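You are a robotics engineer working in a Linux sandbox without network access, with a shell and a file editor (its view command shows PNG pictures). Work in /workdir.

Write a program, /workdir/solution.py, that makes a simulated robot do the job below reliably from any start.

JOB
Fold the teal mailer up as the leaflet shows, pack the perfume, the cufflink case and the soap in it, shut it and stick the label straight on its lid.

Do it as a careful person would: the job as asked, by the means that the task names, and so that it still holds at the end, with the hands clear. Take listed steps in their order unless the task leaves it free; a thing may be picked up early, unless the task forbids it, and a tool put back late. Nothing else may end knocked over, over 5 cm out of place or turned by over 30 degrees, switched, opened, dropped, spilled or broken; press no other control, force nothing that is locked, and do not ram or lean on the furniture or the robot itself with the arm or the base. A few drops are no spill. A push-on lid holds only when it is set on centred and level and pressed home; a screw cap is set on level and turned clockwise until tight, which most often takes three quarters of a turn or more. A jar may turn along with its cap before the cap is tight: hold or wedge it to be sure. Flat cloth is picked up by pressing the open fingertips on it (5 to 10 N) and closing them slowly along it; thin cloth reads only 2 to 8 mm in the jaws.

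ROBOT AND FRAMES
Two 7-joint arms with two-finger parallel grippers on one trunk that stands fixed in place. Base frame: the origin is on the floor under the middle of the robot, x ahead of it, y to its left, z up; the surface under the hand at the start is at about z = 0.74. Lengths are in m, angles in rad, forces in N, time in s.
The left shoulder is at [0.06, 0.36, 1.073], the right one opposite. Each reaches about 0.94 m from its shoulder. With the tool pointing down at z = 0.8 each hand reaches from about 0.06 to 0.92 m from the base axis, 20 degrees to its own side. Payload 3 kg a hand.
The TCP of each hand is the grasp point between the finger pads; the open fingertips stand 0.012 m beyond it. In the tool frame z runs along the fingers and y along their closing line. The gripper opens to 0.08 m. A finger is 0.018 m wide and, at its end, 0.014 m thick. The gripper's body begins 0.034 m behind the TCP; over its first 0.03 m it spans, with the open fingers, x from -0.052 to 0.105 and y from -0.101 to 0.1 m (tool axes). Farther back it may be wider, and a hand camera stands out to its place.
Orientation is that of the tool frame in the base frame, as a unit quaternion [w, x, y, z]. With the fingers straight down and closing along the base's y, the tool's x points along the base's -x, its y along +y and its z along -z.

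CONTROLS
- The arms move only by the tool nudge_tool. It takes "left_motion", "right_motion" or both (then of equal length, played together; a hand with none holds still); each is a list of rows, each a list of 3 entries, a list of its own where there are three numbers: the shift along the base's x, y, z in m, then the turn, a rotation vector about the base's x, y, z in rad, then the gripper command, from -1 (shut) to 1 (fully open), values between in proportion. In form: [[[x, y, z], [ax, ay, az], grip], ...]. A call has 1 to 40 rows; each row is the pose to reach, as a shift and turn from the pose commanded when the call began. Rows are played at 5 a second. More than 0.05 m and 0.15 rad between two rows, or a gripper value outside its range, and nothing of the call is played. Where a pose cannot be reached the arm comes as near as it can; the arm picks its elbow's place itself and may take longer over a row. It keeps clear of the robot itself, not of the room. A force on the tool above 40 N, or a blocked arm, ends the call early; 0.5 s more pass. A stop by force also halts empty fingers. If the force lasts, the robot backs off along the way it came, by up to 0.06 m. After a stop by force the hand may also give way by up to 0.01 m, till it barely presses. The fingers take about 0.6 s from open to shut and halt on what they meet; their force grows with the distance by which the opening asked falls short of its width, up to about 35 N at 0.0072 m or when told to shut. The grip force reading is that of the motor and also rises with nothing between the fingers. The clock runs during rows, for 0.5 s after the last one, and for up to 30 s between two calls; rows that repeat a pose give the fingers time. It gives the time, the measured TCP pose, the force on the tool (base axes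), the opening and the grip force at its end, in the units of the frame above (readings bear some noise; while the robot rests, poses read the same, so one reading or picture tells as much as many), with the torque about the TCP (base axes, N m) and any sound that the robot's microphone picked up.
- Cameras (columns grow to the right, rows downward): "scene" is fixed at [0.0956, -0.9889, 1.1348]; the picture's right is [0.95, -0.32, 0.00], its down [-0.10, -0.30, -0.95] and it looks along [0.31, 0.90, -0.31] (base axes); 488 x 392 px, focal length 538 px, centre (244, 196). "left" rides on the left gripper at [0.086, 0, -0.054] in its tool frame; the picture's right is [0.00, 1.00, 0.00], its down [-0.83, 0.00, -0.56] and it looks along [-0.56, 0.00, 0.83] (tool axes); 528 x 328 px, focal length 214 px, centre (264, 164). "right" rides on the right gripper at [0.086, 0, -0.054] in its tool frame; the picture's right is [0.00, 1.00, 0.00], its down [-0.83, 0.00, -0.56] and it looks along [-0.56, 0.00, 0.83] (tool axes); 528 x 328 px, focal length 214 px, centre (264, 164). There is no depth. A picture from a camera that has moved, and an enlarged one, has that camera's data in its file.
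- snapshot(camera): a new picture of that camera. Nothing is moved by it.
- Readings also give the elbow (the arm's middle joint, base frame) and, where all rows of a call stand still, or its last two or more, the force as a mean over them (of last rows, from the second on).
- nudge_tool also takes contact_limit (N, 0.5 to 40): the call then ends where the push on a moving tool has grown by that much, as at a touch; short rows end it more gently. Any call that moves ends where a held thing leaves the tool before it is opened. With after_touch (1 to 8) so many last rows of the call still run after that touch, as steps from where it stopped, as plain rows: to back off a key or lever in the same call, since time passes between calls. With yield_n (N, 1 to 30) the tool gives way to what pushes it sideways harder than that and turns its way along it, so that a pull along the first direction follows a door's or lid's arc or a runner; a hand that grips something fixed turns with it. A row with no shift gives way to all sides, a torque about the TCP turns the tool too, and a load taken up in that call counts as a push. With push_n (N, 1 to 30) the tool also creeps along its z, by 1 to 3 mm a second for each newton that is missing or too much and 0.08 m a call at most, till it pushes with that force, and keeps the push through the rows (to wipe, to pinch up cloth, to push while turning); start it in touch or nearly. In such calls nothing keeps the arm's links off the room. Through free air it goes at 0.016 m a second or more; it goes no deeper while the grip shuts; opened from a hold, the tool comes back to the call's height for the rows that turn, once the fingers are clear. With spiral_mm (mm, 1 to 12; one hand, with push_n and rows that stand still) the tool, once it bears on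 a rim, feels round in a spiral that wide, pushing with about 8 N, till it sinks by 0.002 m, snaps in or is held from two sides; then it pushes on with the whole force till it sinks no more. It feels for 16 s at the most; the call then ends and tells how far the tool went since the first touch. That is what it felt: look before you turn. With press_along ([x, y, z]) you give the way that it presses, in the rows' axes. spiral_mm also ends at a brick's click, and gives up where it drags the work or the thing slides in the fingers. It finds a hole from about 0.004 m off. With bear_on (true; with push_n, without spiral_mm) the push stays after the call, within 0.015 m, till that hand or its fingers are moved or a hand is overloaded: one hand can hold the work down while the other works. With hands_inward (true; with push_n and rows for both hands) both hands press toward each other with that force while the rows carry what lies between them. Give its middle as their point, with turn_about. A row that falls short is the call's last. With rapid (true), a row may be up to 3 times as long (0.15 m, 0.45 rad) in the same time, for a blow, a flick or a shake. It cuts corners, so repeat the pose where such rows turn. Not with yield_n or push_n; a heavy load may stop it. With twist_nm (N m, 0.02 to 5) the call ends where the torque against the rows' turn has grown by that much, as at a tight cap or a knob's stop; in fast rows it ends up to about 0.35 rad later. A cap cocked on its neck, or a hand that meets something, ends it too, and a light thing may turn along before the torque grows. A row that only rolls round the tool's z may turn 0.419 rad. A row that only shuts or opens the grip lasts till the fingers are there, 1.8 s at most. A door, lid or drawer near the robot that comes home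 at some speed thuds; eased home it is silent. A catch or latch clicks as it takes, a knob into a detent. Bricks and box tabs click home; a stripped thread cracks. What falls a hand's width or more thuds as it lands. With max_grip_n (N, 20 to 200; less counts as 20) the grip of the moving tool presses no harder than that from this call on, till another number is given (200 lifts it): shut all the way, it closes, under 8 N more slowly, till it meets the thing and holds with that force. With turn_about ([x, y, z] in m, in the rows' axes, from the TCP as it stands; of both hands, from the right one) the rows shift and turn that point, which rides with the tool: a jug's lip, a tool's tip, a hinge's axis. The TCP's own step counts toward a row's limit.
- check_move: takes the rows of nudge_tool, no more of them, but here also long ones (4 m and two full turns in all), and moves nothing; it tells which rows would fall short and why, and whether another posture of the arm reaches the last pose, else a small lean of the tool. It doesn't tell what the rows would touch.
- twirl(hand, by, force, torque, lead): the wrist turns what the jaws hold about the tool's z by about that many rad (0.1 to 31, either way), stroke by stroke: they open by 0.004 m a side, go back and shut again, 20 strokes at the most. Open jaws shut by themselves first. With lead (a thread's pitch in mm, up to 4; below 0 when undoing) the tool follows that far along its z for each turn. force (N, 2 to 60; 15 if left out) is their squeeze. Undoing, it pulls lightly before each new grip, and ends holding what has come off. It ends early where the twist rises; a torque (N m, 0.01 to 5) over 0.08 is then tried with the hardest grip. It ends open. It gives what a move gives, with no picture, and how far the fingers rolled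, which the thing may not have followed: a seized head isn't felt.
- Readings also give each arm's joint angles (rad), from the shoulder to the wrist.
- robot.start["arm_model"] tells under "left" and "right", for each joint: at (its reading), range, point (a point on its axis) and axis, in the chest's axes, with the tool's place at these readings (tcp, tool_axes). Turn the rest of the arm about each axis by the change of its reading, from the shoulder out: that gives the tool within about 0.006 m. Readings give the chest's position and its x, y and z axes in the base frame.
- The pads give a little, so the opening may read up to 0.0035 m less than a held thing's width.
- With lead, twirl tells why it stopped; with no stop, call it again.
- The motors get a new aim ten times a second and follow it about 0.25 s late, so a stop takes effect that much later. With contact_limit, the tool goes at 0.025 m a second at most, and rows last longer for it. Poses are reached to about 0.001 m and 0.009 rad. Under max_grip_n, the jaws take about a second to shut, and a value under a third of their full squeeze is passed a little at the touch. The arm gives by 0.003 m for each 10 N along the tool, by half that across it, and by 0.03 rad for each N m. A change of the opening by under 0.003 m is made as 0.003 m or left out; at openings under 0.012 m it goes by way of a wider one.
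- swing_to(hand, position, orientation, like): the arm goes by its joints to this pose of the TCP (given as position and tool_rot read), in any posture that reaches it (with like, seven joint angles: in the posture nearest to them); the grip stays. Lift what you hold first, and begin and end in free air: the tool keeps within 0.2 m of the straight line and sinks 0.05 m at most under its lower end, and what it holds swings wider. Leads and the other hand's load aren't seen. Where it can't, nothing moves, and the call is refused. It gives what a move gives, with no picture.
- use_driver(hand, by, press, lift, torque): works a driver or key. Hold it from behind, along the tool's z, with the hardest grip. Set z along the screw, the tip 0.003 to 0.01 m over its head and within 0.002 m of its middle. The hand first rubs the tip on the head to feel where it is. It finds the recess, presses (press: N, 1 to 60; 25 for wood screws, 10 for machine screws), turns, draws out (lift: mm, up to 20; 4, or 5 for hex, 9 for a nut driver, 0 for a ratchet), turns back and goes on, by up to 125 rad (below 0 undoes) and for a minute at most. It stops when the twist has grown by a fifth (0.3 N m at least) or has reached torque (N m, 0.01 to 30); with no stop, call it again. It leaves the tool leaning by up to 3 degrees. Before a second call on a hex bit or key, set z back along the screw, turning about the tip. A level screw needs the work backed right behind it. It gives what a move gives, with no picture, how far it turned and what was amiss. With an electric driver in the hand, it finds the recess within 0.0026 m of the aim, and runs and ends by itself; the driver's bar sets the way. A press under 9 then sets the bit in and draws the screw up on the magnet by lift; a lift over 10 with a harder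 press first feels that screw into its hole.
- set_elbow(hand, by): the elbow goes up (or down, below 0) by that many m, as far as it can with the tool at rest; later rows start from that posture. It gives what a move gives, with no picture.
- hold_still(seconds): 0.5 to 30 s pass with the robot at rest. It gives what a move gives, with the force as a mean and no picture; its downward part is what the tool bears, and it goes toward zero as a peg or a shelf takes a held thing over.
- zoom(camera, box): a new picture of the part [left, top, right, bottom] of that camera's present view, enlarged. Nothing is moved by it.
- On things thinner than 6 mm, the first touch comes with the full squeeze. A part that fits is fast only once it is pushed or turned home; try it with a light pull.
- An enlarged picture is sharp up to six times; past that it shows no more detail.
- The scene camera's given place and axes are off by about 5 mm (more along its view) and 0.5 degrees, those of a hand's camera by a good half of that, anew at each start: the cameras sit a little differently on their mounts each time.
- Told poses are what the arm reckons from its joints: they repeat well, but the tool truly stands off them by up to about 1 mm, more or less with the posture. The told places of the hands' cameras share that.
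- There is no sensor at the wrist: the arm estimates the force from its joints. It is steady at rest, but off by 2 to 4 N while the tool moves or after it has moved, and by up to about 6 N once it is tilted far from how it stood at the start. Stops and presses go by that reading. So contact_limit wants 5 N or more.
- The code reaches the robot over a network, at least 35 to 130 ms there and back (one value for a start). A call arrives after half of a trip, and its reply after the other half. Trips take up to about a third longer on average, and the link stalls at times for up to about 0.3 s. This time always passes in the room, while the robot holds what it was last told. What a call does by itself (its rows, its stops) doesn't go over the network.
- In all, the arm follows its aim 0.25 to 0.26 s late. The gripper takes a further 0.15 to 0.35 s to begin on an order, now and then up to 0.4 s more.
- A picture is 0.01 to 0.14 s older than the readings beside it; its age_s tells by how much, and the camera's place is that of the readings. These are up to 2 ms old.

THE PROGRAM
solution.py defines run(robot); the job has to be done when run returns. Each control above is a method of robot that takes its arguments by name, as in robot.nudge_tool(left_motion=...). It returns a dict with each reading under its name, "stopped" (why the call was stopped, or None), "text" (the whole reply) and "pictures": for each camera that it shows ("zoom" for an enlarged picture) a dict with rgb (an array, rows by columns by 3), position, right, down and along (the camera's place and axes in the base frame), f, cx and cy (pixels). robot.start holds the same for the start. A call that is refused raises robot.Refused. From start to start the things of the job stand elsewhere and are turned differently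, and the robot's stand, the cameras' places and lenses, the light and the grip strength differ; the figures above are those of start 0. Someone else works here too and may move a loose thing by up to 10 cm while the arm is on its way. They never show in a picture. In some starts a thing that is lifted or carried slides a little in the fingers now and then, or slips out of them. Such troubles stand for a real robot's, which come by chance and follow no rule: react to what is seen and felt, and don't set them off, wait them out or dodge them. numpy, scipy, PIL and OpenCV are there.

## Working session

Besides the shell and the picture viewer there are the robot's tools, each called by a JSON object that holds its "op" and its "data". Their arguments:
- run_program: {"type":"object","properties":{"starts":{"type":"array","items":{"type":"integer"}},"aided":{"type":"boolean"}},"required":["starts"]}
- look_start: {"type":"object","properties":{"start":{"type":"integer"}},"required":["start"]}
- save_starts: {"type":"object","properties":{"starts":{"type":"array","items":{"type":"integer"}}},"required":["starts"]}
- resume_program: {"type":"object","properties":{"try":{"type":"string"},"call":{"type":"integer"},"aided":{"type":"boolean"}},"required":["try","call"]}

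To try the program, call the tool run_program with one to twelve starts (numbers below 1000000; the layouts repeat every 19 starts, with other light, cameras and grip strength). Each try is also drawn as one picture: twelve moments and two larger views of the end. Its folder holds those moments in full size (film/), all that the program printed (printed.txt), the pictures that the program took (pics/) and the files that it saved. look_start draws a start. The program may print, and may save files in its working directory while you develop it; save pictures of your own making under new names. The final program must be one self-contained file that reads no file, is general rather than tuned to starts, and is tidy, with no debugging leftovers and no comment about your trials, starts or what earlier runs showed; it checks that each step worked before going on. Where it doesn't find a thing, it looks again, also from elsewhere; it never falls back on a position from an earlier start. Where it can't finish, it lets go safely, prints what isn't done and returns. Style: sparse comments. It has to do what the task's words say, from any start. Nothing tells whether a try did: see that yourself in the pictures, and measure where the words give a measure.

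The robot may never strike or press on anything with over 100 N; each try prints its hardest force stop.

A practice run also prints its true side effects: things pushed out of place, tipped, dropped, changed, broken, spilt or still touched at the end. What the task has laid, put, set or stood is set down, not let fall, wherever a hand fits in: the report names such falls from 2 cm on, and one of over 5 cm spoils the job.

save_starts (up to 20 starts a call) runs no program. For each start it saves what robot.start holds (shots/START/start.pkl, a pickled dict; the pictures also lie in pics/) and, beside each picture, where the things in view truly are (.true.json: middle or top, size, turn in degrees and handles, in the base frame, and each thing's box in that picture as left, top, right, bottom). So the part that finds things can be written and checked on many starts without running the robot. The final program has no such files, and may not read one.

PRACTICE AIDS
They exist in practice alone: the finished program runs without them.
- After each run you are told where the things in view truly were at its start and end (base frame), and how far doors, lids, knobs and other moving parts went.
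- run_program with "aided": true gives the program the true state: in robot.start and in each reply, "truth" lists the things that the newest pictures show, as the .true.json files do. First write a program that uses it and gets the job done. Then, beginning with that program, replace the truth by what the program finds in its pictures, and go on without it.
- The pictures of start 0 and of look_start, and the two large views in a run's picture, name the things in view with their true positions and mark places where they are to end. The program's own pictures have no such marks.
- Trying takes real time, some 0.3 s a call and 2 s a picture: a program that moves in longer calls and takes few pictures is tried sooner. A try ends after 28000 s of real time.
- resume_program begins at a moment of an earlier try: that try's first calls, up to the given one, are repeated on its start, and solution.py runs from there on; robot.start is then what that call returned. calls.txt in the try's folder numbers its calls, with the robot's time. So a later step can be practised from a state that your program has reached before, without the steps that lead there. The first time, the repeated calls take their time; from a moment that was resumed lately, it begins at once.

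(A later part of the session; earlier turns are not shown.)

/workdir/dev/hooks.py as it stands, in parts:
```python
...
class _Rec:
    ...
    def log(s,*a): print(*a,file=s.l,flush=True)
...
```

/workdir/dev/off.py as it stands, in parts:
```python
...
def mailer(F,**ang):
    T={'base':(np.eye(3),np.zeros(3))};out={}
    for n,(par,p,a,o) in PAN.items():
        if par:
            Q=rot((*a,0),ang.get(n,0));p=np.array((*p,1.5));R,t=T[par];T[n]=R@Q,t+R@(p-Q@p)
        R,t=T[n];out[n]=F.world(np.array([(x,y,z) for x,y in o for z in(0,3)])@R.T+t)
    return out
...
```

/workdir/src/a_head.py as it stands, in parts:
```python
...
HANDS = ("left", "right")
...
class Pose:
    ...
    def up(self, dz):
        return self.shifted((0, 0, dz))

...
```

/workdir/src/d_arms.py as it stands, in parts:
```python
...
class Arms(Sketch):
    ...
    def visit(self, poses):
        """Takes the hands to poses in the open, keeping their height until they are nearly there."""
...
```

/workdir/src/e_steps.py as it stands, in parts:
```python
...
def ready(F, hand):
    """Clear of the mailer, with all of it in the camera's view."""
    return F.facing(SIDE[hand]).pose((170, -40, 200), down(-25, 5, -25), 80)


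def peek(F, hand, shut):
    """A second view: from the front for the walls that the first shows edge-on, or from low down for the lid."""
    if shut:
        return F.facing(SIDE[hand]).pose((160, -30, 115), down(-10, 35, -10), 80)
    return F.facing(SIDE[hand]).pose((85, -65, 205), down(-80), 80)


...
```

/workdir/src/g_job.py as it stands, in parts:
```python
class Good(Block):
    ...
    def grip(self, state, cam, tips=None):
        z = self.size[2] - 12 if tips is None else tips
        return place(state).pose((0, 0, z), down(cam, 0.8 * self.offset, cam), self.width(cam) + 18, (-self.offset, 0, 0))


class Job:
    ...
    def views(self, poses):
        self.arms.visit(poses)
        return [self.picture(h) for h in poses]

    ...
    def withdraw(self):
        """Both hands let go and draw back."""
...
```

```bash
cd /workdir && sed -n 28,75p runs/080_start28/log.txt | cut -c1-190; echo; sed -n 100,135p runs/080_start31/log.txt | cut -c1-190
```

```text
  >find perfume 693,358,-180 match=0.86 share=0.30 0.7,-0.4,0.3
26 38s skirt+7   
27 38s seen_from+6   
  >find soap 727,109,-31 match=0.82 share=0.39 0.9,-0.5,0.0
29 40s pick+4   
30 42s skirt+7   
32 44s pick+8   
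33 46s pick+9   
34 47s pick+12   soap=726,109,777,-31,0 
35 48s skirt+7   soap=711,134,749,-37,0 !! stopped in row 6 (left hand): the held thing left the tool; the commanded pose is now the measured one
  !! Stopped stopped in row 6 (left hand): the held thing left the tool; the comman
36 50s withdraw+4   
37 54s withdraw+11   
38 56s look+8   
  >look 522,23,-122 share=0.92 ov=0.95 cpu=0.2 err=0.8,-0.8,0.1
41 59s skirt+7   
42 61s seen_from+6   
  >find soap 713,134,-38 match=0.82 share=0.25 1.8,-0.3,-1.3
44 63s skirt+7   
45 64s seen_from+6   
  >find soap 712,133,-37 match=0.85 share=0.23 1.1,-0.7,-0.0
47 66s pick+4   
48 67s skirt+7   
50 70s pick+8   
51 71s pick+9   
52 72s pick+12   soap=709,133,749,-35,0 
53 73s skirt+7   !! stopped in row 1 (left hand): the held thing left the tool; the commanded pose is now the measured one
  !! Stopped stopped in row 1 (left hand): the held thing left the tool; the comman
54 75s withdraw+4   soap=711,133,749,-35,0 !! stopped in row 6 (left hand): the force on the tool changed by as much as was asked; the commanded pose now li
  !! Stopped stopped in row 6 (left hand): the force on the tool changed by as much
55 78s withdraw+11   
56 81s look+8   
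  >look 522,23,-122 share=0.92 ov=0.95 cpu=0.2 err=0.9,-0.9,0.1
59 84s skirt+7   
60 85s seen_from+6   
  >find soap 712,133,-35 match=0.85 share=0.30 1.5,-0.4,-0.4
62 87s pick+4   
63 88s skirt+7   
65 91s pick+8   
66 93s pick+9   
67 94s pick+12   soap=710,133,777,-35,0 
68 98s skirt+7   soap=573,379,778,-90,0 
69 100s set_down+2   soap=573,380,750,-90,0 
70 102s set_down+3   
71 106s skirt+7   
72 107s seen_from+6   
  >find soap 574,379,-91 match=0.80 share=0.32 1.3,-0.5,-0.6
74 110s clear_space+7   

102 176s feel_edge+2 rF=-5,-2,19  
103 178s feel_edge+4 rF=-3,-1,18  mailer=556,1,741,-89,0 
104 180s fold_front+11 rF=0,0,18  FW=41 
105 182s fold_front+12 rF=1,1,17  FW=21 
106 184s fold_front+14 rF=1,0,18  mailer=558,1,742,-90,0 FW=56 
107 185s fold_front+16 rF=1,0,17  FW=24 
108 194s fold_front+17 lF=-2,-2,12 rF=3,3,15  mailer=561,2,741,-91,0 LFE=-23 FW=145 RFE=-23 
109 195s fold_front+17 lF=-2,-2,12 rF=3,2,15  
110 198s fold_front+19 rF=3,3,15  LFE=-9 FW=84 RFE=-9 
111 200s fold_front+20   mailer=559,2,741,-91,0 
112 203s look+8   
113 205s swing_to   
116 208s look+10   
118 210s look+11   
119 213s look+10   
121 215s look+11   
  >look 560,1,-91 share=0.92 ov=0.91 cpu=0.8 err=0.6,-0.8,-0.0
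#### unit 7 fold_back call 121
122 218s pinch_wall+3   
123 221s pinch_wall+5   FW=89 
124 223s pinch_wall+6   mailer=480,-1,742,-90,0 
125 224s look+8   !! stopped in row 2 (right hand): the force on the tool passed its limit at 40 N (the readings are from after the
  !! Stopped stopped in row 2 (right hand): the force on the tool passed its limit 
  >look 480,0,-90 share=0.92 ov=0.91 cpu=0.0 err=0.0,1.0,0.0
126 228s withdraw+11   FW=84 
127 230s look+8   
128 234s swing_to   
131 236s look+10   
133 239s look+11   
134 241s look+10   
136 244s look+11   
  >look 480,-1,-90 share=0.92 ov=0.92 cpu=0.5 err=0.5,0.1,-0.2
137 249s fold_back+7   
138 251s fold_back+10 rF=-5,-4,23  
139 260s fold_back+11 lF=4,6,7 rF=-5,-4,23  RBE=-17 BW=144 LBE=-17 
140 262s fold_back+11 lF=4,5,6 rF=-5,-5,23  
```

```bash
cd /workdir && cat src/c_see.py
```

```text
class Camera:
    def __init__(self):
        self.mount, self.wood = np.zeros(6), None


class Picture:
    """A hand camera's picture, its colours balanced on the table's wood."""

    def __init__(self, raw, camera, hulls):
        self.camera, self.f, self.centre = camera, raw["f"], np.array([raw["cx"], raw["cy"]]) - 0.5
        self.told = np.array(raw["position"]) * 1000, np.array([raw["right"], raw["down"], raw["along"]]).T
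        rgb = cv2.GaussianBlur(raw["rgb"].astype(np.float32), (0, 0), 0.7) + 1
        if camera.wood is None:
            hue, saturation, _ = cv2.split(cv2.cvtColor(rgb / 256, cv2.COLOR_RGB2HSV))
            camera.wood = np.median(rgb[(hue > 10) & (hue < 70) & (saturation > 0.2)], axis=0)
        self.rgb, self.tints = rgb / camera.wood, {}
        self.bright = self.rgb.mean(2)
        hidden = np.ones(rgb.shape[:2], np.uint8)
        hidden[1:-1, 1:-1] = 0
        for P in hulls:
            P = P[(P - self.position) @ self.axes[:, 2] > 5]
            if len(P) > 2:
                cv2.fillConvexPoly(hidden, cv2.convexHull(self.project(P).astype(np.int32)), 1)
        self.clear = 1 - cv2.dilate(hidden, np.ones((9, 9), np.uint8)).astype(np.float32)
        card = cv2.morphologyEx(self.tint("teal"), cv2.MORPH_CLOSE, np.ones((5, 5), np.uint8))
        self.teal = self.clear * np.clip(7 * card - 3.1, -1, 1)

    @property
    def position(self):
        return self.told[0] + self.told[1] @ self.camera.mount[:3]

    @property
    def axes(self):
        return self.told[1] @ Rot.from_rotvec(np.radians(self.camera.mount[3:])).as_matrix()

    def project(self, P):
        c = (P - self.position) @ self.axes
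        return c[..., :2] / np.maximum(c[..., 2:], 1) * self.f + self.centre

    def tint(self, name):
        """A map that is near 1 on the named colour and near 0 on wood."""
        if name not in self.tints:
            (R, G, B), bright = cv2.split(self.rgb), self.bright
            near = cv2.GaussianBlur(bright, (0, 0), 3) + 0.03
            if name == "black":
                hue = np.max([2.3 * R - 1.3 * B, 1.2 * bright - 0.6, 0.1 * bright, 3 * self.tint("teal") - 1.7], 0)
                hue = cv2.morphologyEx(hue, cv2.MORPH_OPEN, np.ones((9, 9), np.uint8))
                value = 1.1 - 1.1 * hue / cv2.blur(cv2.morphologyEx(hue, cv2.MORPH_CLOSE, np.ones((101, 101), np.uint8)), (15, 15))
                value *= np.clip(6.2 - 10 * ndimage.maximum_filter(cv2.blur(self.tint("teal"), (5, 5)), 9), 0, 1)
            elif name == "white":
                value = cv2.morphologyEx(np.minimum(2.5 * (B - R), R), cv2.MORPH_CLOSE, np.ones((9, 9), np.uint8))
                value /= cv2.GaussianBlur(cv2.dilate(np.maximum(0.85 * value, 0.7 * R), np.ones((41, 41), np.uint8)), (0, 0), 8)
            elif name == "grey":
                value = np.log(B / R)
            elif name == "yellow":
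                value = (0.9 * (R + G) - 1.8 * B) / near
                value /= cv2.blur(ndimage.maximum_filter(np.maximum(0.8 * cv2.blur(value, (7, 7)), 1), 61), (15, 15))
            else:
                value = {"teal": (G + B) / 2 - R, "pink": 3.7 * (R - G) + 1.5 * (B - G)}[name] / near
            self.tints[name] = value
        return self.tints[name]

    def edges(self, thing, state, reach):
        """Looks across the thing's outline for the step in its colour: point numbers, pixels, normals, offsets, steps."""
        P, out = thing.rim(state)
        i = np.flatnonzero(thing.shown(state, self) & (sample(self.clear, self.project(P)) > 0.99))
        u = self.project(P[i])
        along = self.project(P[i] + thing.tangents(state)[i]) - u
        normal = unit(along[:, ::-1] * (1, -1))
        normal *= np.sign(((self.project(P[i] + out[i]) - u) * normal).sum(1))[:, None]
        offsets = np.arange(-reach - 1.5, reach + 1.6, 0.5)
        contrast = np.log(sample(self.bright, u + 3 * normal) / sample(self.bright, u - 4 * normal))
        bleed = thing.bleed * (np.clip(contrast, -0.3, 1.4) - 0.2)
        line = u[:, None] + normal[:, None] * (offsets - bleed[:, None])[..., None]
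        profile = sample(self.tint(thing.tint), line)
        step = (profile[:, :-6] - profile[:, 6:]) * sample(self.clear, line)[:, 3:-3]
        best = step.max(1, initial=0)
        peak = offsets[3:-3][(step * (1 - 0.3 * np.abs(offsets[3:-3]) / reach)).argmax(1)]
        weight = np.maximum(step - 0.65 * best[:, None], 1e-9) * (np.abs(offsets[3:-3] - peak[:, None]) < 2.1)
        return i, u, normal, weight @ offsets[3:-3] / weight.sum(1), best


def sample(image, u):
    return ndimage.map_coordinates(image, [u[..., 1], u[..., 0]], order=1, mode="nearest")


def misfit(thing, state, pictures, edges):
    P = thing.rim(state)[0]
    return np.concatenate([(((p.project(P[i]) - u) * normal).sum(1) - offset)[step > 0.25]
                           for p, (i, u, normal, offset, step) in zip(pictures, edges)])


def fit(thing, state, pictures, free=(0, 1, 2), reaches=(10, 5, 2.5)):
    """Fits the free numbers of the state to the pictures; also gives the share of the outline that was found."""
    state, free = np.array(state, float), list(free)
    guess, firmness = state[free], np.where(np.array(free) < 3, 0.01, 0.1)
    for reach in reaches:
        edges = [p.edges(thing, state, reach) for p in pictures]

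        def errors(v):
            state[free] = guess + v
            return np.r_[misfit(thing, state, pictures, edges), firmness * v]

        left = errors(least_squares(errors, state[free] - guess, loss="cauchy", f_scale=reach / 2.2, max_nfev=12).x)
    expected = sum(len(e[0]) for e in edges)
    return state, (np.abs(left[:-len(free)]) < 1.5).sum() / max(expected, 20)


def calibrate(mailer, pictures):
    """Finds how the cameras sit on their mounts from several views of the flat blank."""
    cameras = list({id(p.camera): p.camera for p in pictures}.values())
    v, start = np.zeros(3 + 6 * len(cameras)), mailer.state[:3].copy()
    for reach in (10, 5, 2.5):
        edges = [p.edges(mailer, mailer.state, reach) for p in pictures]

        def errors(v):
            mailer.state[:3] = start + v[:3]
            for camera, mount in zip(cameras, v[3:].reshape(-1, 6)):
                camera.mount = mount.copy()
            return np.r_[misfit(mailer, mailer.state, pictures, edges), (v[3:].reshape(-1, 2, 3) / [[10], [1]]).ravel()]

        v = least_squares(errors, v, loss="cauchy", f_scale=reach / 4, max_nfev=15).x
        left = errors(v)
    return (np.abs(left) < 1.5).sum() / max(sum(len(e[0]) for e in edges), 20)


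def grid(z):
    x, y = np.meshgrid(GRID_X, GRID_Y, indexing="ij")
    return np.stack([x, y, np.full(x.shape, TABLE + z)], -1)


def around(p, radius):
    return np.hypot(GRID_X[:, None] - p[0], GRID_Y - p[1]) < radius


def overhead(pictures, tint, z):
    """The plane z from above: 1 where it has the tint, -1 where not, 0 where unseen."""
    total, seen = 0, 1e-6
    for p in pictures:
        u = p.project(grid(z))
        clear = sample(p.clear, u)
        total, seen = total + clear * np.clip(4 * sample(p.tint(tint), u) - 2.2, -1, 1), seen + clear
    return (total / seen).astype(np.float32)


def search(view, patches, yaws, allowed=True):
    """Where a pattern of (outline, value) patches fits the overhead view best: x, y, yaw and the match, 1 at most."""
    half = int(max(np.linalg.norm(o, axis=1).max() for o, _ in patches) / CELL) + 2
    view, best = np.pad(view, half), (0, 0, 0, -1)
    for yaw in yaws:
        pattern = np.zeros((2 * half + 1, 2 * half + 1), np.float32)
        for outline, value in patches:
            corners = (np.array(outline) @ rot("z", yaw)[:2, :2].T / CELL + half)[:, ::-1]
            cv2.fillPoly(pattern, [np.round(corners * 16).astype(np.int32)], value, shift=4)
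        match = np.where(allowed, cv2.matchTemplate(view, pattern, cv2.TM_CCORR) / np.abs(pattern).sum(), -1)
        i, j = np.unravel_index(match.argmax(), match.shape)
        if match[i, j] > best[3]:
            best = GRID_X[i], GRID_Y[j], yaw, match[i, j]
    return np.array(best[:3], float), best[3]


def ringed(outlines, width):
    ring = width * np.array([(cosd(a), sind(a)) for a in range(0, 360, 45)])
    hulls = [cv2.convexHull((np.array(o)[:, None] + ring).reshape(-1, 2).astype(np.float32))[:, 0] for o in outlines]
    return [(h, -1) for h in hulls] + [(o, 1) for o in outlines]


def table_lines(pictures):
    """The table's front and left edges, and the foot of the leaflet: straight lines where the wood ends."""
    total, seen = 0, 1e-6
    for p in pictures:
        u = p.project(grid(0))
        grey = sample(p.tint("grey"), u)
        usable = ndimage.binary_erosion((sample(p.clear, u) > 0.99) & (sample(p.tint("teal"), u) < 0.55), np.ones((5, 5)))
        total = total + usable * np.clip([5 * (np.roll(grey, -2, a) - np.roll(grey, 2, a)) for a in (0, 1)], -1, 1)
        seen = seen + usable
    ahead, aside = (total / seen).astype(np.float32)
    front = ndimage.uniform_filter1d(-ahead[:, np.abs(GRID_Y) < 450].mean(1), 3) * (GRID_X < 500)
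    i = np.flatnonzero((front == ndimage.maximum_filter1d(front, 5)) & (front >= 0.4 * front.max()))[-1]
    left = ndimage.uniform_filter1d(aside[i:i + 100].mean(0), 3) * (GRID_Y > 380)
    foot, match = search(ahead, [(rectangle(500, 8), -0.5), (rectangle(420, 8), 1)], range(-114, -65, 2),
                         (np.abs(GRID_X[:, None] - GRID_X[i] - 450) < 130) & (GRID_Y > -150))
    return GRID_X[i], GRID_Y[left.argmax()], foot, min(front[i], left.max(), match)


def contents(picture, F, tint):
    """The area inside the open mailer that a good of that tint covers."""
    u = picture.project(F.world(np.mgrid[-76:77:2, -52:53:2, 22:23].T[0]))
    teal, pink, yellow = (sample(picture.tint(name), u) for name in ("teal", "pink", "yellow"))
    kind = np.where(np.maximum(pink, yellow) < 0.3, "black", np.where(pink > yellow, "pink", "yellow"))
    return 4 * ndimage.binary_opening((teal < 0.42) & (kind == tint), np.ones((8, 8))).sum()


def overlap(mailer, state, pictures):
    """How well the mailer's silhouette covers the teal: the sum of +1 on teal and -1 off it, and its area."""
    score, area = 0, 1
    corners = mailer.corners(state)
    for p in pictures:
        mask = np.zeros(p.clear.shape, np.uint8)
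        for P in corners:
            cv2.fillConvexPoly(mask, np.round(16 * p.project(P)).astype(np.int32), 1, shift=4)
        n = cv2.countNonZero(mask)
        score, area = score + n * cv2.mean(p.teal, mask)[0], area + n * cv2.mean(p.clear, mask)[0]
    return score, area


def settle(mailer, state, pictures, sweeps=()):
    """Moves the silhouette onto the teal; sweeps lists (panel, angles) that are tried throughout."""
    def best(i, values):
        trials = [np.r_[state[:i], v, state[i + 1:]] for v in values]
        return max(trials, key=lambda s: overlap(mailer, s, pictures)[0] - 1.5 * abs(s[i] - state[i]))

    for step in (24, 10, 4):
        for _ in range(6):
            before = state
            for i in range(3):
                state = best(i, state[i] + np.array((0, -step, step)) / (1 + (i == 2)))
            if (state == before).all():
                break
        for name, angles in sweeps if step < 24 else ():
            state = best(mailer.index[name], [state[mailer.index[name]], *angles])
    return state


def recheck(mailer, state, pictures, names):
    """Tries every angle for those of the named panels whose edges are not where the state has them."""
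    def backing(s, panel, miss=-1):
        return sum(np.where((step > 0.25) & (np.abs(offset) < 2), 1, miss)[mailer.owner[i] + 3 == panel].sum()
                   for i, _, _, offset, step in (p.edges(mailer, s, 2.5) for p in pictures))

    for k in (mailer.index[name] for name in names if not name.endswith(("top", "inner", "tuck"))):
        if backing(state, k, -2) <= 0:
            best = max((np.r_[state[:k], a, state[k + 1:]] for a in range(-20, 100, 5)), key=lambda s: backing(s, k))
            state = best if backing(best, k) > max(backing(state, k), 0) + 5 else state
    return state
```

```bash
cd /workdir && ./ed <<'E'
@@ g_
    def look(self, **expected):
        """Measures the mailer with the free hands' cameras; expected gives the panels that have just been folded."""
        m, free = self.mailer, [h for h in HANDS if h != self.pinching]
=>
    def mailer_views(self, stand, higher):
        free = [h for h in HANDS if h != self.pinching]
        pictures = self.views({h: ready(stand, h).up(higher) for h in free})
        for hand in free if self.mailer["front"] > 20 else ():
            pictures += self.views({hand: peek(stand, hand, self.mailer["lid"] > 60).up(higher)})
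            self.arms.visit({hand: ready(stand, hand).up(higher)})
        return pictures

    def look(self, **expected):
        """Measures the mailer with the free hands' cameras; expected gives the panels that have just been folded."""
        m = self.mailer
@@ g_
            pictures = self.views({h: ready(stand, h).up(higher) for h in free})
            for hand in free if m["front"] > 20 else ():
                pictures += self.views({hand: peek(stand, hand, m["lid"] > 60).up(higher)})
                self.arms.visit({hand: ready(stand, hand).up(higher)})
=>
            try:
                pictures = self.mailer_views(stand, higher)
            except Stopped:
                self.withdraw()
                continue
@@ g_
        if np.linalg.norm((grip.p - self.arms.aim[self.pinching].p)[:2]) > 12:
=>
        if not self.pinching or np.linalg.norm((grip.p - self.arms.aim[self.pinching].p)[:2]) > 12:
E
python3 - <<'E'
s=open('/workdir/build').read()
s=s.replace("""    s+=f'\\n_UNTIL=""","""    if os.environ.get('FAULT'):
        f=s[s.index('def shut_lid'):s.index('def label_grip')]
        s+='\\n\\n'+f.replace('def shut_lid','def _bad_shut').replace('(50, 101), (56, 110), (60, 114), (64, 114), (71, 108)','(50, 93), (56, 95), (60, 97), (64, 97), (69, 97)')+open('dev/fault.py').read()
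    s+=f'\\n_UNTIL=""")
open('/workdir/build','w').write(s)
E
cat > dev/fault.py <<'E'
_good_shut=shut_lid;_bad=[1]
def shut_lid(arms,F,lid=0):
    if isinstance(arms,Arms) and _bad and int(arms.robot.start['pictures']['left']['f']*100)%3==0:
        _bad.clear();arms.robot.log('  FAULT shut');return _bad_shut(arms,F,lid)
    return _good_shut(arms,F,lid)
E
./fkq 12 7 2>&1 | tail -20; FAULT=1 ./build
```

```text
== 12 t=827 calls=304 swings=11 lift:440,5(2) front:545,0(29) back:480,0(1) left:510,0(1) right:520,50(2) finish:505,20(1) aside:500,-110(1)
 cuff>715,306 perf>615,346 440,5,-90 545,0,-90 480,0,-90 510,0,-90 520,50,-90 505,20,-90
 pinch_wall+3 l left wing 5; 
== 7 t=858 calls=316 swings=13 lift:405,65(12) front:460,65(11) back:460,145(54) left:520,45(5) right:575,85(27) finish:530,80(22) aside:565,-45(40)
 cuff>629,490 perf>489,430 soap>409,490 395,78,-105 405,65,-90 460,145,-90 520,45,-90 575,85,-90 530,80,-90
 skirt+7 l own 22; pinch_wall+3 l left wing 5; 
```

{"op": "run_program", "data": {"starts": [19,20,22,27,29,49,50,32,33,34,35,36], "aided": true}}

```text
start 19: the program ran to its end; ended at 1038 s after 493 calls; force stops 1, the hardest at 40 N; side effects: none; picture: runs/081_start19/film.png
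truly, at the start (base frame, m): teal mailer middle [0.419, -0.302, 0.741], turned 7.0 degrees; perfume middle [0.419, 0.184, 0.751], turned 131.0 degrees; teal mailer inside top [0.418, -0.298, 0.743], turned 7.0 degrees; cufflink case middle [0.527, 0.257, 0.75], turned 150.0 degrees; soap middle [0.303, 0.082, 0.749], turned 170.0 degrees; label middle [0.381, -0.506, 0.815], turned -86.0 degrees; leaflet middle [0.734, 0.062, 0.873], turned -84.0 degrees; teal mailer right lid wing middle [0.499, -0.112, 0.741], turned to 0.0 degrees (shut 90.0, open 0.0); label feeder middle [0.422, -0.503, 0.777], turned -86.0 degrees; teal mailer right front ear middle [0.542, -0.376, 0.741], turned to -0.0 degrees (shut 90.0, open 0.0); teal mailer front wall middle [0.429, -0.39, 0.741], turned to 0.0 degrees (shut 90.0, open 0.0); teal mailer right outer wall middle [0.54, -0.287, 0.741], turned to -0.0 degrees (shut 90.0, open 0.0); teal mailer right wall top middle [0.573, -0.283, 0.741], turned to 0.0 degrees (shut 90.0, open 0.0); teal mailer tuck flap middle [0.388, -0.042, 0.741], turned to -0.0 degrees (shut 90.0, open 0.0); teal mailer right back ear middle [0.521, -0.201, 0.741], turned to 0.0 degrees (shut 90.0, open 0.0); teal mailer right inner wall middle [0.606, -0.279, 0.741], turned to 0.0 degrees (shut 90.0, open 0.0)
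truly, at the end (base frame, m): label middle [0.465, -0.016, 0.802], turned -81.0 degrees; teal mailer right wall top middle [0.476, -0.073, 0.803], turned to 78.4 degrees (shut 90.0, open 0.0); teal mailer left wall top middle [0.446, 0.1, 0.803], turned to 77.9 degrees (shut 90.0, open 0.0); teal mailer right lid wing middle [0.476, -0.065, 0.778], turned to 90.3 degrees (shut 90.0, open 0.0); teal mailer right outer wall middle [0.477, -0.076, 0.772], turned to 89.7 degrees (shut 90.0, open 0.0); teal mailer right inner wall middle [0.476, -0.069, 0.774], turned to 100.8 degrees (shut 90.0, open 0.0); teal mailer left outer wall middle [0.446, 0.103, 0.772], turned to 89.7 degrees (shut 90.0, open 0.0); teal mailer left inner wall middle [0.447, 0.096, 0.774], turned to 101.3 degrees (shut 90.0, open 0.0); teal mailer lid middle [0.462, 0.014, 0.8], turned to 91.5 degrees (shut 90.0, open 0.0); teal mailer front wall middle [0.403, 0.003, 0.772], turned to 89.6 degrees (shut 90.0, open 0.0); leaflet middle [0.734, 0.062, 0.873], turned -84.0 degrees; label feeder middle [0.423, -0.503, 0.777], turned -86.0 degrees
truly, parts that move: teal mailer right lid wing turns from 90 (shut) to 0 (open) degrees: 0 at the start, 0 to 160.9 on the way, 90.3 at the end; teal mailer right front ear turns from 90 (shut) to 0 (open) degrees: -0 at the start, -14.2 to 92.7 on the way, 89.5 at the end; teal mailer front wall turns from 90 (shut) to 0 (open) degrees: 0 at the start, 0 to 141.6 on the way, 89.6 at the end; teal mailer right outer wall turns from 90 (shut) to 0 (open) degrees: -0 at the start, -0 to 90.5 on the way, 89.7 at the end; teal mailer right wall top turns from 90 (shut) to 0 (open) degrees: 0 at the start, -0.1 to 79.9 on the way, 78.4 at the end; teal mailer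 tuck flap turns from 90 (shut) to 0 (open) degrees: -0 at the start, -0 to 106.7 on the way, 88.1 at the end; teal mailer right back ear turns from 90 (shut) to 0 (open) degrees: 0 at the start, -18.9 to 92.3 on the way, 89.5 at the end; teal mailer right inner wall turns from 90 (shut) to 0 (open) degrees: 0 at the start, 0 to 127 on the way, 100.8 at the end
20:stick t=1038

start 20: the program ran to its end; ended at 899 s after 434 calls; force stops 0; side effects: none; picture: runs/081_start20/film.png
truly, at the start (base frame, m): teal mailer middle [0.399, -0.193, 0.741], turned -82.0 degrees; perfume middle [0.403, 0.169, 0.751], turned -85.0 degrees; teal mailer inside top [0.403, -0.192, 0.743], turned -82.0 degrees; cufflink case middle [0.504, 0.202, 0.75], turned -155.0 degrees; soap middle [0.653, 0.077, 0.749], turned 6.0 degrees; label middle [0.524, -0.479, 0.815], turned -85.0 degrees; teal mailer right outer wall middle [0.417, -0.313, 0.741], turned to -0.0 degrees (shut 90.0, open 0.0); teal mailer right wall top middle [0.421, -0.346, 0.741], turned to 0.0 degrees (shut 90.0, open 0.0); teal mailer right back ear middle [0.503, -0.292, 0.741], turned to 0.0 degrees (shut 90.0, open 0.0); teal mailer right inner wall middle [0.426, -0.379, 0.741], turned to 0.0 degrees (shut 90.0, open 0.0); teal mailer right front ear middle [0.328, -0.318, 0.741], turned to -0.0 degrees (shut 90.0, open 0.0); teal mailer back wall middle [0.488, -0.18, 0.741], turned to -0.0 degrees (shut 90.0, open 0.0); teal mailer right lid wing middle [0.59, -0.268, 0.741], turned to 0.0 degrees (shut 90.0, open 0.0); label feeder middle [0.565, -0.475, 0.777], turned -85.0 degrees; teal mailer front wall middle [0.311, -0.205, 0.741], turned to 0.0 degrees (shut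 90.0, open 0.0); teal mailer lid middle [0.575, -0.167, 0.741], turned to -0.0 degrees (shut 90.0, open 0.0)
truly, at the end (base frame, m): label middle [0.523, 0.031, 0.802], turned -82.0 degrees; teal mailer right wall top middle [0.53, -0.026, 0.803], turned to 78.4 degrees (shut 90.0, open 0.0); teal mailer left wall top middle [0.502, 0.147, 0.803], turned to 77.9 degrees (shut 90.0, open 0.0); teal mailer right lid wing middle [0.529, -0.016, 0.778], turned to 92.8 degrees (shut 90.0, open 0.0); teal mailer right outer wall middle [0.53, -0.029, 0.772], turned to 89.7 degrees (shut 90.0, open 0.0); teal mailer right inner wall middle [0.529, -0.022, 0.774], turned to 100.8 degrees (shut 90.0, open 0.0); teal mailer left outer wall middle [0.502, 0.151, 0.772], turned to 89.7 degrees (shut 90.0, open 0.0); teal mailer left inner wall middle [0.503, 0.144, 0.774], turned to 101.3 degrees (shut 90.0, open 0.0); teal mailer lid middle [0.517, 0.061, 0.8], turned to 91.5 degrees (shut 90.0, open 0.0); teal mailer front wall middle [0.458, 0.052, 0.772], turned to 89.6 degrees (shut 90.0, open 0.0); teal mailer back wall middle [0.574, 0.07, 0.772], turned to 90.8 degrees (shut 90.0, open 0.0); leaflet middle [0.818, 0.15, 0.873], turned -92.0 degrees; label feeder middle [0.565, -0.474, 0.777], turned -85.0 degrees
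truly, parts that move: teal mailer right outer wall turns from 90 (shut) to 0 (open) degrees: -0 at the start, -0 to 90.5 on the way, 89.7 at the end; teal mailer right wall top turns from 90 (shut) to 0 (open) degrees: 0 at the start, -0.1 to 79.9 on the way, 78.4 at the end; teal mailer right back ear turns from 90 (shut) to 0 (open) degrees: 0 at the start, -15 to 92.2 on the way, 89.5 at the end; teal mailer right inner wall turns from 90 (shut) to 0 (open) degrees: 0 at the start, 0 to 127.2 on the way, 100.8 at the end; teal mailer right front ear turns from 90 (shut) to 0 (open) degrees: -0 at the start, -27.3 to 92.5 on the way, 89.5 at the end; teal mailer back wall turns from 90 (shut) to 0 (open) degrees: -0 at the start, -0 to 143.2 on the way, 90.8 at the end; teal mailer right lid wing turns from 90 (shut) to 0 (open) degrees: 0 at the start, -0.6 to 163.7 on the way, 92.8 at the end; teal mailer front wall turns from 90 (shut) to 0 (open) degrees: 0 at the start, 0 to 146.2 on the way, 89.6 at the end
20:stick t=899

start 22: the program ran to its end; ended at 928 s after 454 calls; force stops 0; side effects: none; picture: runs/081_start22/film.png
truly, at the start (base frame, m): teal mailer middle [0.467, -0.25, 0.741], turned -85.0 degrees; perfume middle [0.579, 0.01, 0.751], turned -45.0 degrees; teal mailer inside top [0.471, -0.25, 0.743], turned -85.0 degrees; cufflink case middle [0.489, 0.081, 0.75], turned 93.0 degrees; soap middle [0.517, 0.198, 0.749], turned -66.0 degrees; label middle [0.635, -0.427, 0.815], turned -89.0 degrees; teal mailer left inner wall middle [0.45, -0.062, 0.741], turned to 0.0 degrees (shut 90.0, open 0.0); teal mailer left wall top middle [0.453, -0.095, 0.741], turned to 0.0 degrees (shut 90.0, open 0.0);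 teal mailer left outer wall middle [0.456, -0.129, 0.741], turned to -0.0 degrees (shut 90.0, open 0.0); teal mailer left back ear middle [0.545, -0.129, 0.741], turned to 0.0 degrees (shut 90.0, open 0.0); teal mailer left front ear middle [0.369, -0.145, 0.741], turned to -0.0 degrees (shut 90.0, open 0.0); teal mailer right wall top middle [0.481, -0.405, 0.741], turned to 0.0 degrees (shut 90.0, open 0.0); teal mailer right outer wall middle [0.478, -0.371, 0.741], turned to -0.0 degrees (shut 90.0, open 0.0); teal mailer right inner wall middle [0.485, -0.438, 0.741], turned to 0.0 degrees (shut 90.0, open 0.0); label feeder middle [0.676, -0.426, 0.777], turned -89.0 degrees; teal mailer left lid wing middle [0.636, -0.132, 0.741], turned to 0.0 degrees (shut 90.0, open 0.0)
truly, at the end (base frame, m): label middle [0.485, -0.013, 0.802], turned -75.0 degrees; teal mailer right wall top middle [0.496, -0.068, 0.803], turned to 79.3 degrees (shut 90.0, open 0.0); teal mailer left wall top middle [0.456, 0.102, 0.803], turned to 81.6 degrees (shut 90.0, open 0.0); teal mailer right lid wing middle [0.495, -0.06, 0.778], turned to 91.6 degrees (shut 90.0, open 0.0); teal mailer right outer wall middle [0.497, -0.072, 0.772], turned to 89.6 degrees (shut 90.0, open 0.0); teal mailer right inner wall middle [0.495, -0.065, 0.774], turned to 99.9 degrees (shut 90.0, open 0.0); teal mailer left outer wall middle [0.455, 0.106, 0.772], turned to 89.6 degrees (shut 90.0, open 0.0); teal mailer left inner wall middle [0.457, 0.099, 0.773], turned to 97.7 degrees (shut 90.0, open 0.0); teal mailer lid middle [0.477, 0.017, 0.8], turned to 91.5 degrees (shut 90.0, open 0.0); teal mailer front wall middle [0.418, 0.003, 0.772], turned to 89.6 degrees (shut 90.0, open 0.0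); teal mailer back wall middle [0.533, 0.03, 0.772], turned to 90.8 degrees (shut 90.0, open 0.0); label feeder middle [0.677, -0.426, 0.777], turned -89.0 degrees
truly, parts that move: teal mailer left inner wall turns from 90 (shut) to 0 (open) degrees: 0 at the start, 0 to 126.6 on the way, 97.7 at the end; teal mailer left wall top turns from 90 (shut) to 0 (open) degrees: 0 at the start, 0 to 84.6 on the way, 81.6 at the end; teal mailer left outer wall turns from 90 (shut) to 0 (open) degrees: -0 at the start, -0 to 90.5 on the way, 89.6 at the end; teal mailer left back ear turns from 90 (shut) to 0 (open) degrees: 0 at the start, -17.3 to 91 on the way, 89.5 at the end; teal mailer left front ear turns from 90 (shut) to 0 (open) degrees: -0 at the start, -25.1 to 90 on the way, 89.5 at the end; teal mailer right wall top turns from 90 (shut) to 0 (open) degrees: 0 at the start, -0.1 to 80.9 on the way, 79.3 at the end; teal mailer right outer wall turns from 90 (shut) to 0 (open) degrees: -0 at the start, -0 to 90.5 on the way, 89.6 at the end; teal mailer right inner wall turns from 90 (shut) to 0 (open) degrees: 0 at the start, 0 to 124.3 on the way, 99.9 at the end
20:stick t=928

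start 27: the program ran to its end; ended at 957 s after 466 calls; force stops 0; side effects: none; picture: runs/081_start27/film.png
truly, at the start (base frame, m): teal mailer middle [0.363, -0.012, 0.741], turned -117.0 degrees; perfume middle [0.469, 0.31, 0.751], turned 180.0 degrees; teal mailer inside top [0.367, -0.014, 0.743], turned -117.0 degrees; cufflink case middle [0.588, 0.132, 0.75], turned -137.0 degrees; soap middle [0.365, 0.348, 0.749], turned 104.0 degrees; label middle [0.562, -0.42, 0.815], turned -88.0 degrees; label feeder middle [0.603, -0.419, 0.777], turned -88.0 degrees; leaflet middle [0.76, 0.195, 0.873], turned -98.0 degrees; teal mailer tuck flap middle [0.597, -0.13, 0.741], turned to -0.0 degrees (shut 90.0, open 0.0); teal mailer right lid wing middle [0.476, -0.184, 0.741], turned to 0.0 degrees (shut 90.0, open 0.0); teal mailer left inner wall middle [0.448, 0.156, 0.741], turned to 0.0 degrees (shut 90.0, open 0.0); teal mailer lid middle [0.521, -0.092, 0.741], turned to -0.0 degrees (shut 90.0, open 0.0); teal mailer left wall top middle [0.433, 0.126, 0.741], turned to 0.0 degrees (shut 90.0, open 0.0); teal mailer left lid wing middle [0.568, -0.001, 0.741], turned to 0.0 degrees (shut 90.0, open 0.0); teal mailer left outer wall middle [0.418, 0.096, 0.741], turned to -0.0 degrees (shut 90.0, open 0.0); teal mailer left back ear middle [0.493, 0.049, 0.741], turned to 0.0 degrees (shut 90.0, open 0.0)
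truly, at the end (base frame, m): label middle [0.5, 0.081, 0.802], turned -78.0 degrees; teal mailer right wall top middle [0.507, 0.027, 0.803], turned to 78.5 degrees (shut 90.0, open 0.0); teal mailer left wall top middle [0.479, 0.2, 0.803], turned to 77.0 degrees (shut 90.0, open 0.0); teal mailer right lid wing middle [0.506, 0.036, 0.778], turned to 91.8 degrees (shut 90.0, open 0.0); teal mailer right outer wall middle [0.508, 0.024, 0.772], turned to 89.7 degrees (shut 90.0, open 0.0); teal mailer right inner wall middle [0.507, 0.031, 0.774], turned to 100.7 degrees (shut 90.0, open 0.0); teal mailer left outer wall middle [0.478, 0.203, 0.772], turned to 89.7 degrees (shut 90.0, open 0.0); teal mailer left inner wall middle [0.479, 0.196, 0.774], turned to 102.1 degrees (shut 90.0, open 0.0); teal mailer lid middle [0.494, 0.114, 0.8], turned to 91.5 degrees (shut 90.0, open 0.0); teal mailer front wall middle [0.435, 0.104, 0.772], turned to 89.6 degrees (shut 90.0, open 0.0); leaflet middle [0.76, 0.195, 0.873], turned -98.0 degrees; label feeder middle [0.603, -0.419, 0.777], turned -88.0 degrees
truly, parts that move: teal mailer tuck flap turns from 90 (shut) to 0 (open) degrees: -0 at the start, -0 to 101.9 on the way, 88.1 at the end; teal mailer right lid wing turns from 90 (shut) to 0 (open) degrees: 0 at the start, 0 to 162.6 on the way, 91.8 at the end; teal mailer left inner wall turns from 90 (shut) to 0 (open) degrees: 0 at the start, 0 to 126.4 on the way, 102.1 at the end; teal mailer lid turns from 90 (shut) to 0 (open) degrees: -0 at the start, -1.8 to 91.5 on the way, 91.5 at the end; teal mailer left wall top turns from 90 (shut) to 0 (open) degrees: 0 at the start, 0 to 79.7 on the way, 77 at the end; teal mailer left lid wing turns from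 90 (shut) to 0 (open) degrees: 0 at the start, -13.7 to 160.7 on the way, 91 at the end; teal mailer left outer wall turns from 90 (shut) to 0 (open) degrees: -0 at the start, -0 to 90.5 on the way, 89.7 at the end; teal mailer left back ear turns from 90 (shut) to 0 (open) degrees: 0 at the start, -19.4 to 91.7 on the way, 89.5 at the end
20:stick t=957

start 29: the program ran to its end; ended at 953 s after 486 calls; force stops 0; side effects: none; picture: runs/081_start29/film.png
truly, at the start (base frame, m): teal mailer middle [0.519, -0.127, 0.741], turned -106.0 degrees; perfume middle [0.67, 0.195, 0.751], turned -120.0 degrees; teal mailer inside top [0.523, -0.128, 0.743], turned -106.0 degrees; cufflink case middle [0.512, 0.173, 0.75], turned -55.0 degrees; soap middle [0.465, 0.291, 0.749], turned -179.0 degrees; label middle [0.64, -0.405, 0.815], turned -120.0 degrees; teal mailer right back ear middle [0.572, -0.261, 0.741], turned to 0.0 degrees (shut 90.0, open 0.0); teal mailer right lid wing middle [0.661, -0.275, 0.741], turned to 0.0 degrees (shut 90.0, open 0.0); teal mailer back wall middle [0.605, -0.152, 0.741], turned to -0.0 degrees (shut 90.0, open 0.0); teal mailer right outer wall middle [0.485, -0.243, 0.741], turned to -0.0 degrees (shut 90.0, open 0.0); teal mailer right wall top middle [0.475, -0.276, 0.741], turned to 0.0 degrees (shut 90.0, open 0.0); teal mailer lid middle [0.689, -0.176, 0.741], turned to -0.0 degrees (shut 90.0, open 0.0); teal mailer right inner wall middle [0.466, -0.308, 0.741], turned to 0.0 degrees (shut 90.0, open 0.0); label feeder middle [0.676, -0.426, 0.777], turned -120.0 degrees; teal mailer tuck flap middle [0.77, -0.2, 0.741], turned to -0.0 degrees (shut 90.0, open 0.0); teal mailer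 right front ear middle [0.402, -0.211, 0.741], turned to -0.0 degrees (shut 90.0, open 0.0)
truly, at the end (base frame, m): label middle [0.514, 0.019, 0.802], turned -81.0 degrees; teal mailer right wall top middle [0.52, -0.034, 0.803], turned to 78.7 degrees (shut 90.0, open 0.0); teal mailer left wall top middle [0.494, 0.14, 0.803], turned to 77.4 degrees (shut 90.0, open 0.0); teal mailer right lid wing middle [0.52, -0.025, 0.778], turned to 90.8 degrees (shut 90.0, open 0.0); teal mailer left outer wall middle [0.494, 0.143, 0.772], turned to 89.7 degrees (shut 90.0, open 0.0); teal mailer right outer wall middle [0.521, -0.037, 0.772], turned to 89.7 degrees (shut 90.0, open 0.0); teal mailer right inner wall middle [0.52, -0.03, 0.774], turned to 100.5 degrees (shut 90.0, open 0.0); teal mailer left inner wall middle [0.495, 0.136, 0.774], turned to 101.7 degrees (shut 90.0, open 0.0); teal mailer lid middle [0.508, 0.053, 0.8], turned to 91.5 degrees (shut 90.0, open 0.0); teal mailer front wall middle [0.449, 0.044, 0.772], turned to 89.6 degrees (shut 90.0, open 0.0); label feeder middle [0.676, -0.425, 0.777], turned -121.0 degrees
truly, parts that move: teal mailer right back ear turns from 90 (shut) to 0 (open) degrees: 0 at the start, -16.8 to 90 on the way, 89.5 at the end; teal mailer right lid wing turns from 90 (shut) to 0 (open) degrees: 0 at the start, 0 to 160.2 on the way, 90.8 at the end; teal mailer back wall turns from 90 (shut) to 0 (open) degrees: -0 at the start, -0 to 143.7 on the way, 90.8 at the end; teal mailer right outer wall turns from 90 (shut) to 0 (open) degrees: -0 at the start, -0.1 to 90.5 on the way, 89.7 at the end; teal mailer right wall top turns from 90 (shut) to 0 (open) degrees: 0 at the start, -0.1 to 80.1 on the way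, 78.7 at the end; teal mailer lid turns from 90 (shut) to 0 (open) degrees: -0 at the start, -2 to 91.5 on the way, 91.5 at the end; teal mailer right inner wall turns from 90 (shut) to 0 (open) degrees: 0 at the start, 0 to 124.2 on the way, 100.5 at the end; teal mailer tuck flap turns from 90 (shut) to 0 (open) degrees: -0 at the start, -0 to 101.8 on the way, 88 at the end
20:stick t=953

start 49: the program ran to its end; ended at 963 s after 464 calls; force stops 0; side effects: none; picture: runs/081_start49/film.png
truly, at the start (base frame, m): teal mailer middle [0.422, 0.006, 0.741], turned -109.0 degrees; perfume middle [0.517, 0.285, 0.751], turned 5.0 degrees; teal mailer inside top [0.426, 0.005, 0.743], turned -109.0 degrees; cufflink case middle [0.402, 0.272, 0.75], turned 68.0 degrees; soap middle [0.607, 0.198, 0.749], turned 39.0 degrees; label middle [0.443, -0.446, 0.815], turned -89.0 degrees; teal mailer left inner wall middle [0.485, 0.184, 0.741], turned to 0.0 degrees (shut 90.0, open 0.0); teal mailer right lid wing middle [0.557, -0.149, 0.741], turned to 0.0 degrees (shut 90.0, open 0.0); teal mailer left wall top middle [0.474, 0.153, 0.741], turned to 0.0 degrees (shut 90.0, open 0.0); teal mailer right back ear middle [0.468, -0.13, 0.741], turned to 0.0 degrees (shut 90.0, open 0.0); teal mailer left outer wall middle [0.463, 0.121, 0.741], turned to -0.0 degrees (shut 90.0, open 0.0); teal mailer left back ear middle [0.543, 0.084, 0.741], turned to 0.0 degrees (shut 90.0, open 0.0); leaflet middle [0.806, 0.211, 0.873], turned -91.0 degrees; teal mailer lid middle [0.59, -0.052, 0.741], turned to -0.0 degrees (shut 90.0, open 0.0); teal mailer tuck flap middle [0.669, -0.08, 0.741], turned to -0.0 degrees (shut 90.0, open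 0.0); teal mailer left front ear middle [0.377, 0.143, 0.741], turned to -0.0 degrees (shut 90.0, open 0.0)
truly, at the end (base frame, m): label middle [0.532, -0.035, 0.802], turned -81.0 degrees; teal mailer right wall top middle [0.541, -0.09, 0.803], turned to 78.0 degrees (shut 90.0, open 0.0); teal mailer left wall top middle [0.513, 0.083, 0.803], turned to 76.7 degrees (shut 90.0, open 0.0); teal mailer right lid wing middle [0.541, -0.081, 0.778], turned to 91.3 degrees (shut 90.0, open 0.0); teal mailer right outer wall middle [0.542, -0.093, 0.772], turned to 89.7 degrees (shut 90.0, open 0.0); teal mailer left outer wall middle [0.512, 0.086, 0.772], turned to 89.7 degrees (shut 90.0, open 0.0); teal mailer right inner wall middle [0.541, -0.086, 0.774], turned to 101.1 degrees (shut 90.0, open 0.0); teal mailer left inner wall middle [0.513, 0.079, 0.774], turned to 102.4 degrees (shut 90.0, open 0.0); teal mailer lid middle [0.528, -0.003, 0.8], turned to 91.5 degrees (shut 90.0, open 0.0); teal mailer front wall middle [0.469, -0.013, 0.772], turned to 89.7 degrees (shut 90.0, open 0.0); label feeder middle [0.485, -0.444, 0.777], turned -90.0 degrees; leaflet middle [0.806, 0.211, 0.873], turned -91.0 degrees
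truly, parts that move: teal mailer left inner wall turns from 90 (shut) to 0 (open) degrees: 0 at the start, 0 to 127.3 on the way, 102.4 at the end; teal mailer right lid wing turns from 90 (shut) to 0 (open) degrees: 0 at the start, 0 to 161.5 on the way, 91.3 at the end; teal mailer left wall top turns from 90 (shut) to 0 (open) degrees: 0 at the start, 0 to 79.6 on the way, 76.7 at the end; teal mailer right back ear turns from 90 (shut) to 0 (open) degrees: 0 at the start, -18 to 90.1 on the way, 89.5 at the end; teal mailer left outer wall turns from 90 (shut) to 0 (open) degrees: -0 at the start, -0 to 90.5 on the way, 89.7 at the end; teal mailer left back ear turns from 90 (shut) to 0 (open) degrees: 0 at the start, -18 to 91.2 on the way, 89.5 at the end; teal mailer lid turns from 90 (shut) to 0 (open) degrees: -0 at the start, -2.1 to 91.5 on the way, 91.5 at the end; teal mailer tuck flap turns from 90 (shut) to 0 (open) degrees: -0 at the start, -0 to 103.6 on the way, 88 at the end
20:stick t=963

start 50: the program ran to its end; ended at 113 s after 81 calls; force stops 0; side effects: none; picture: runs/081_start50/film.png
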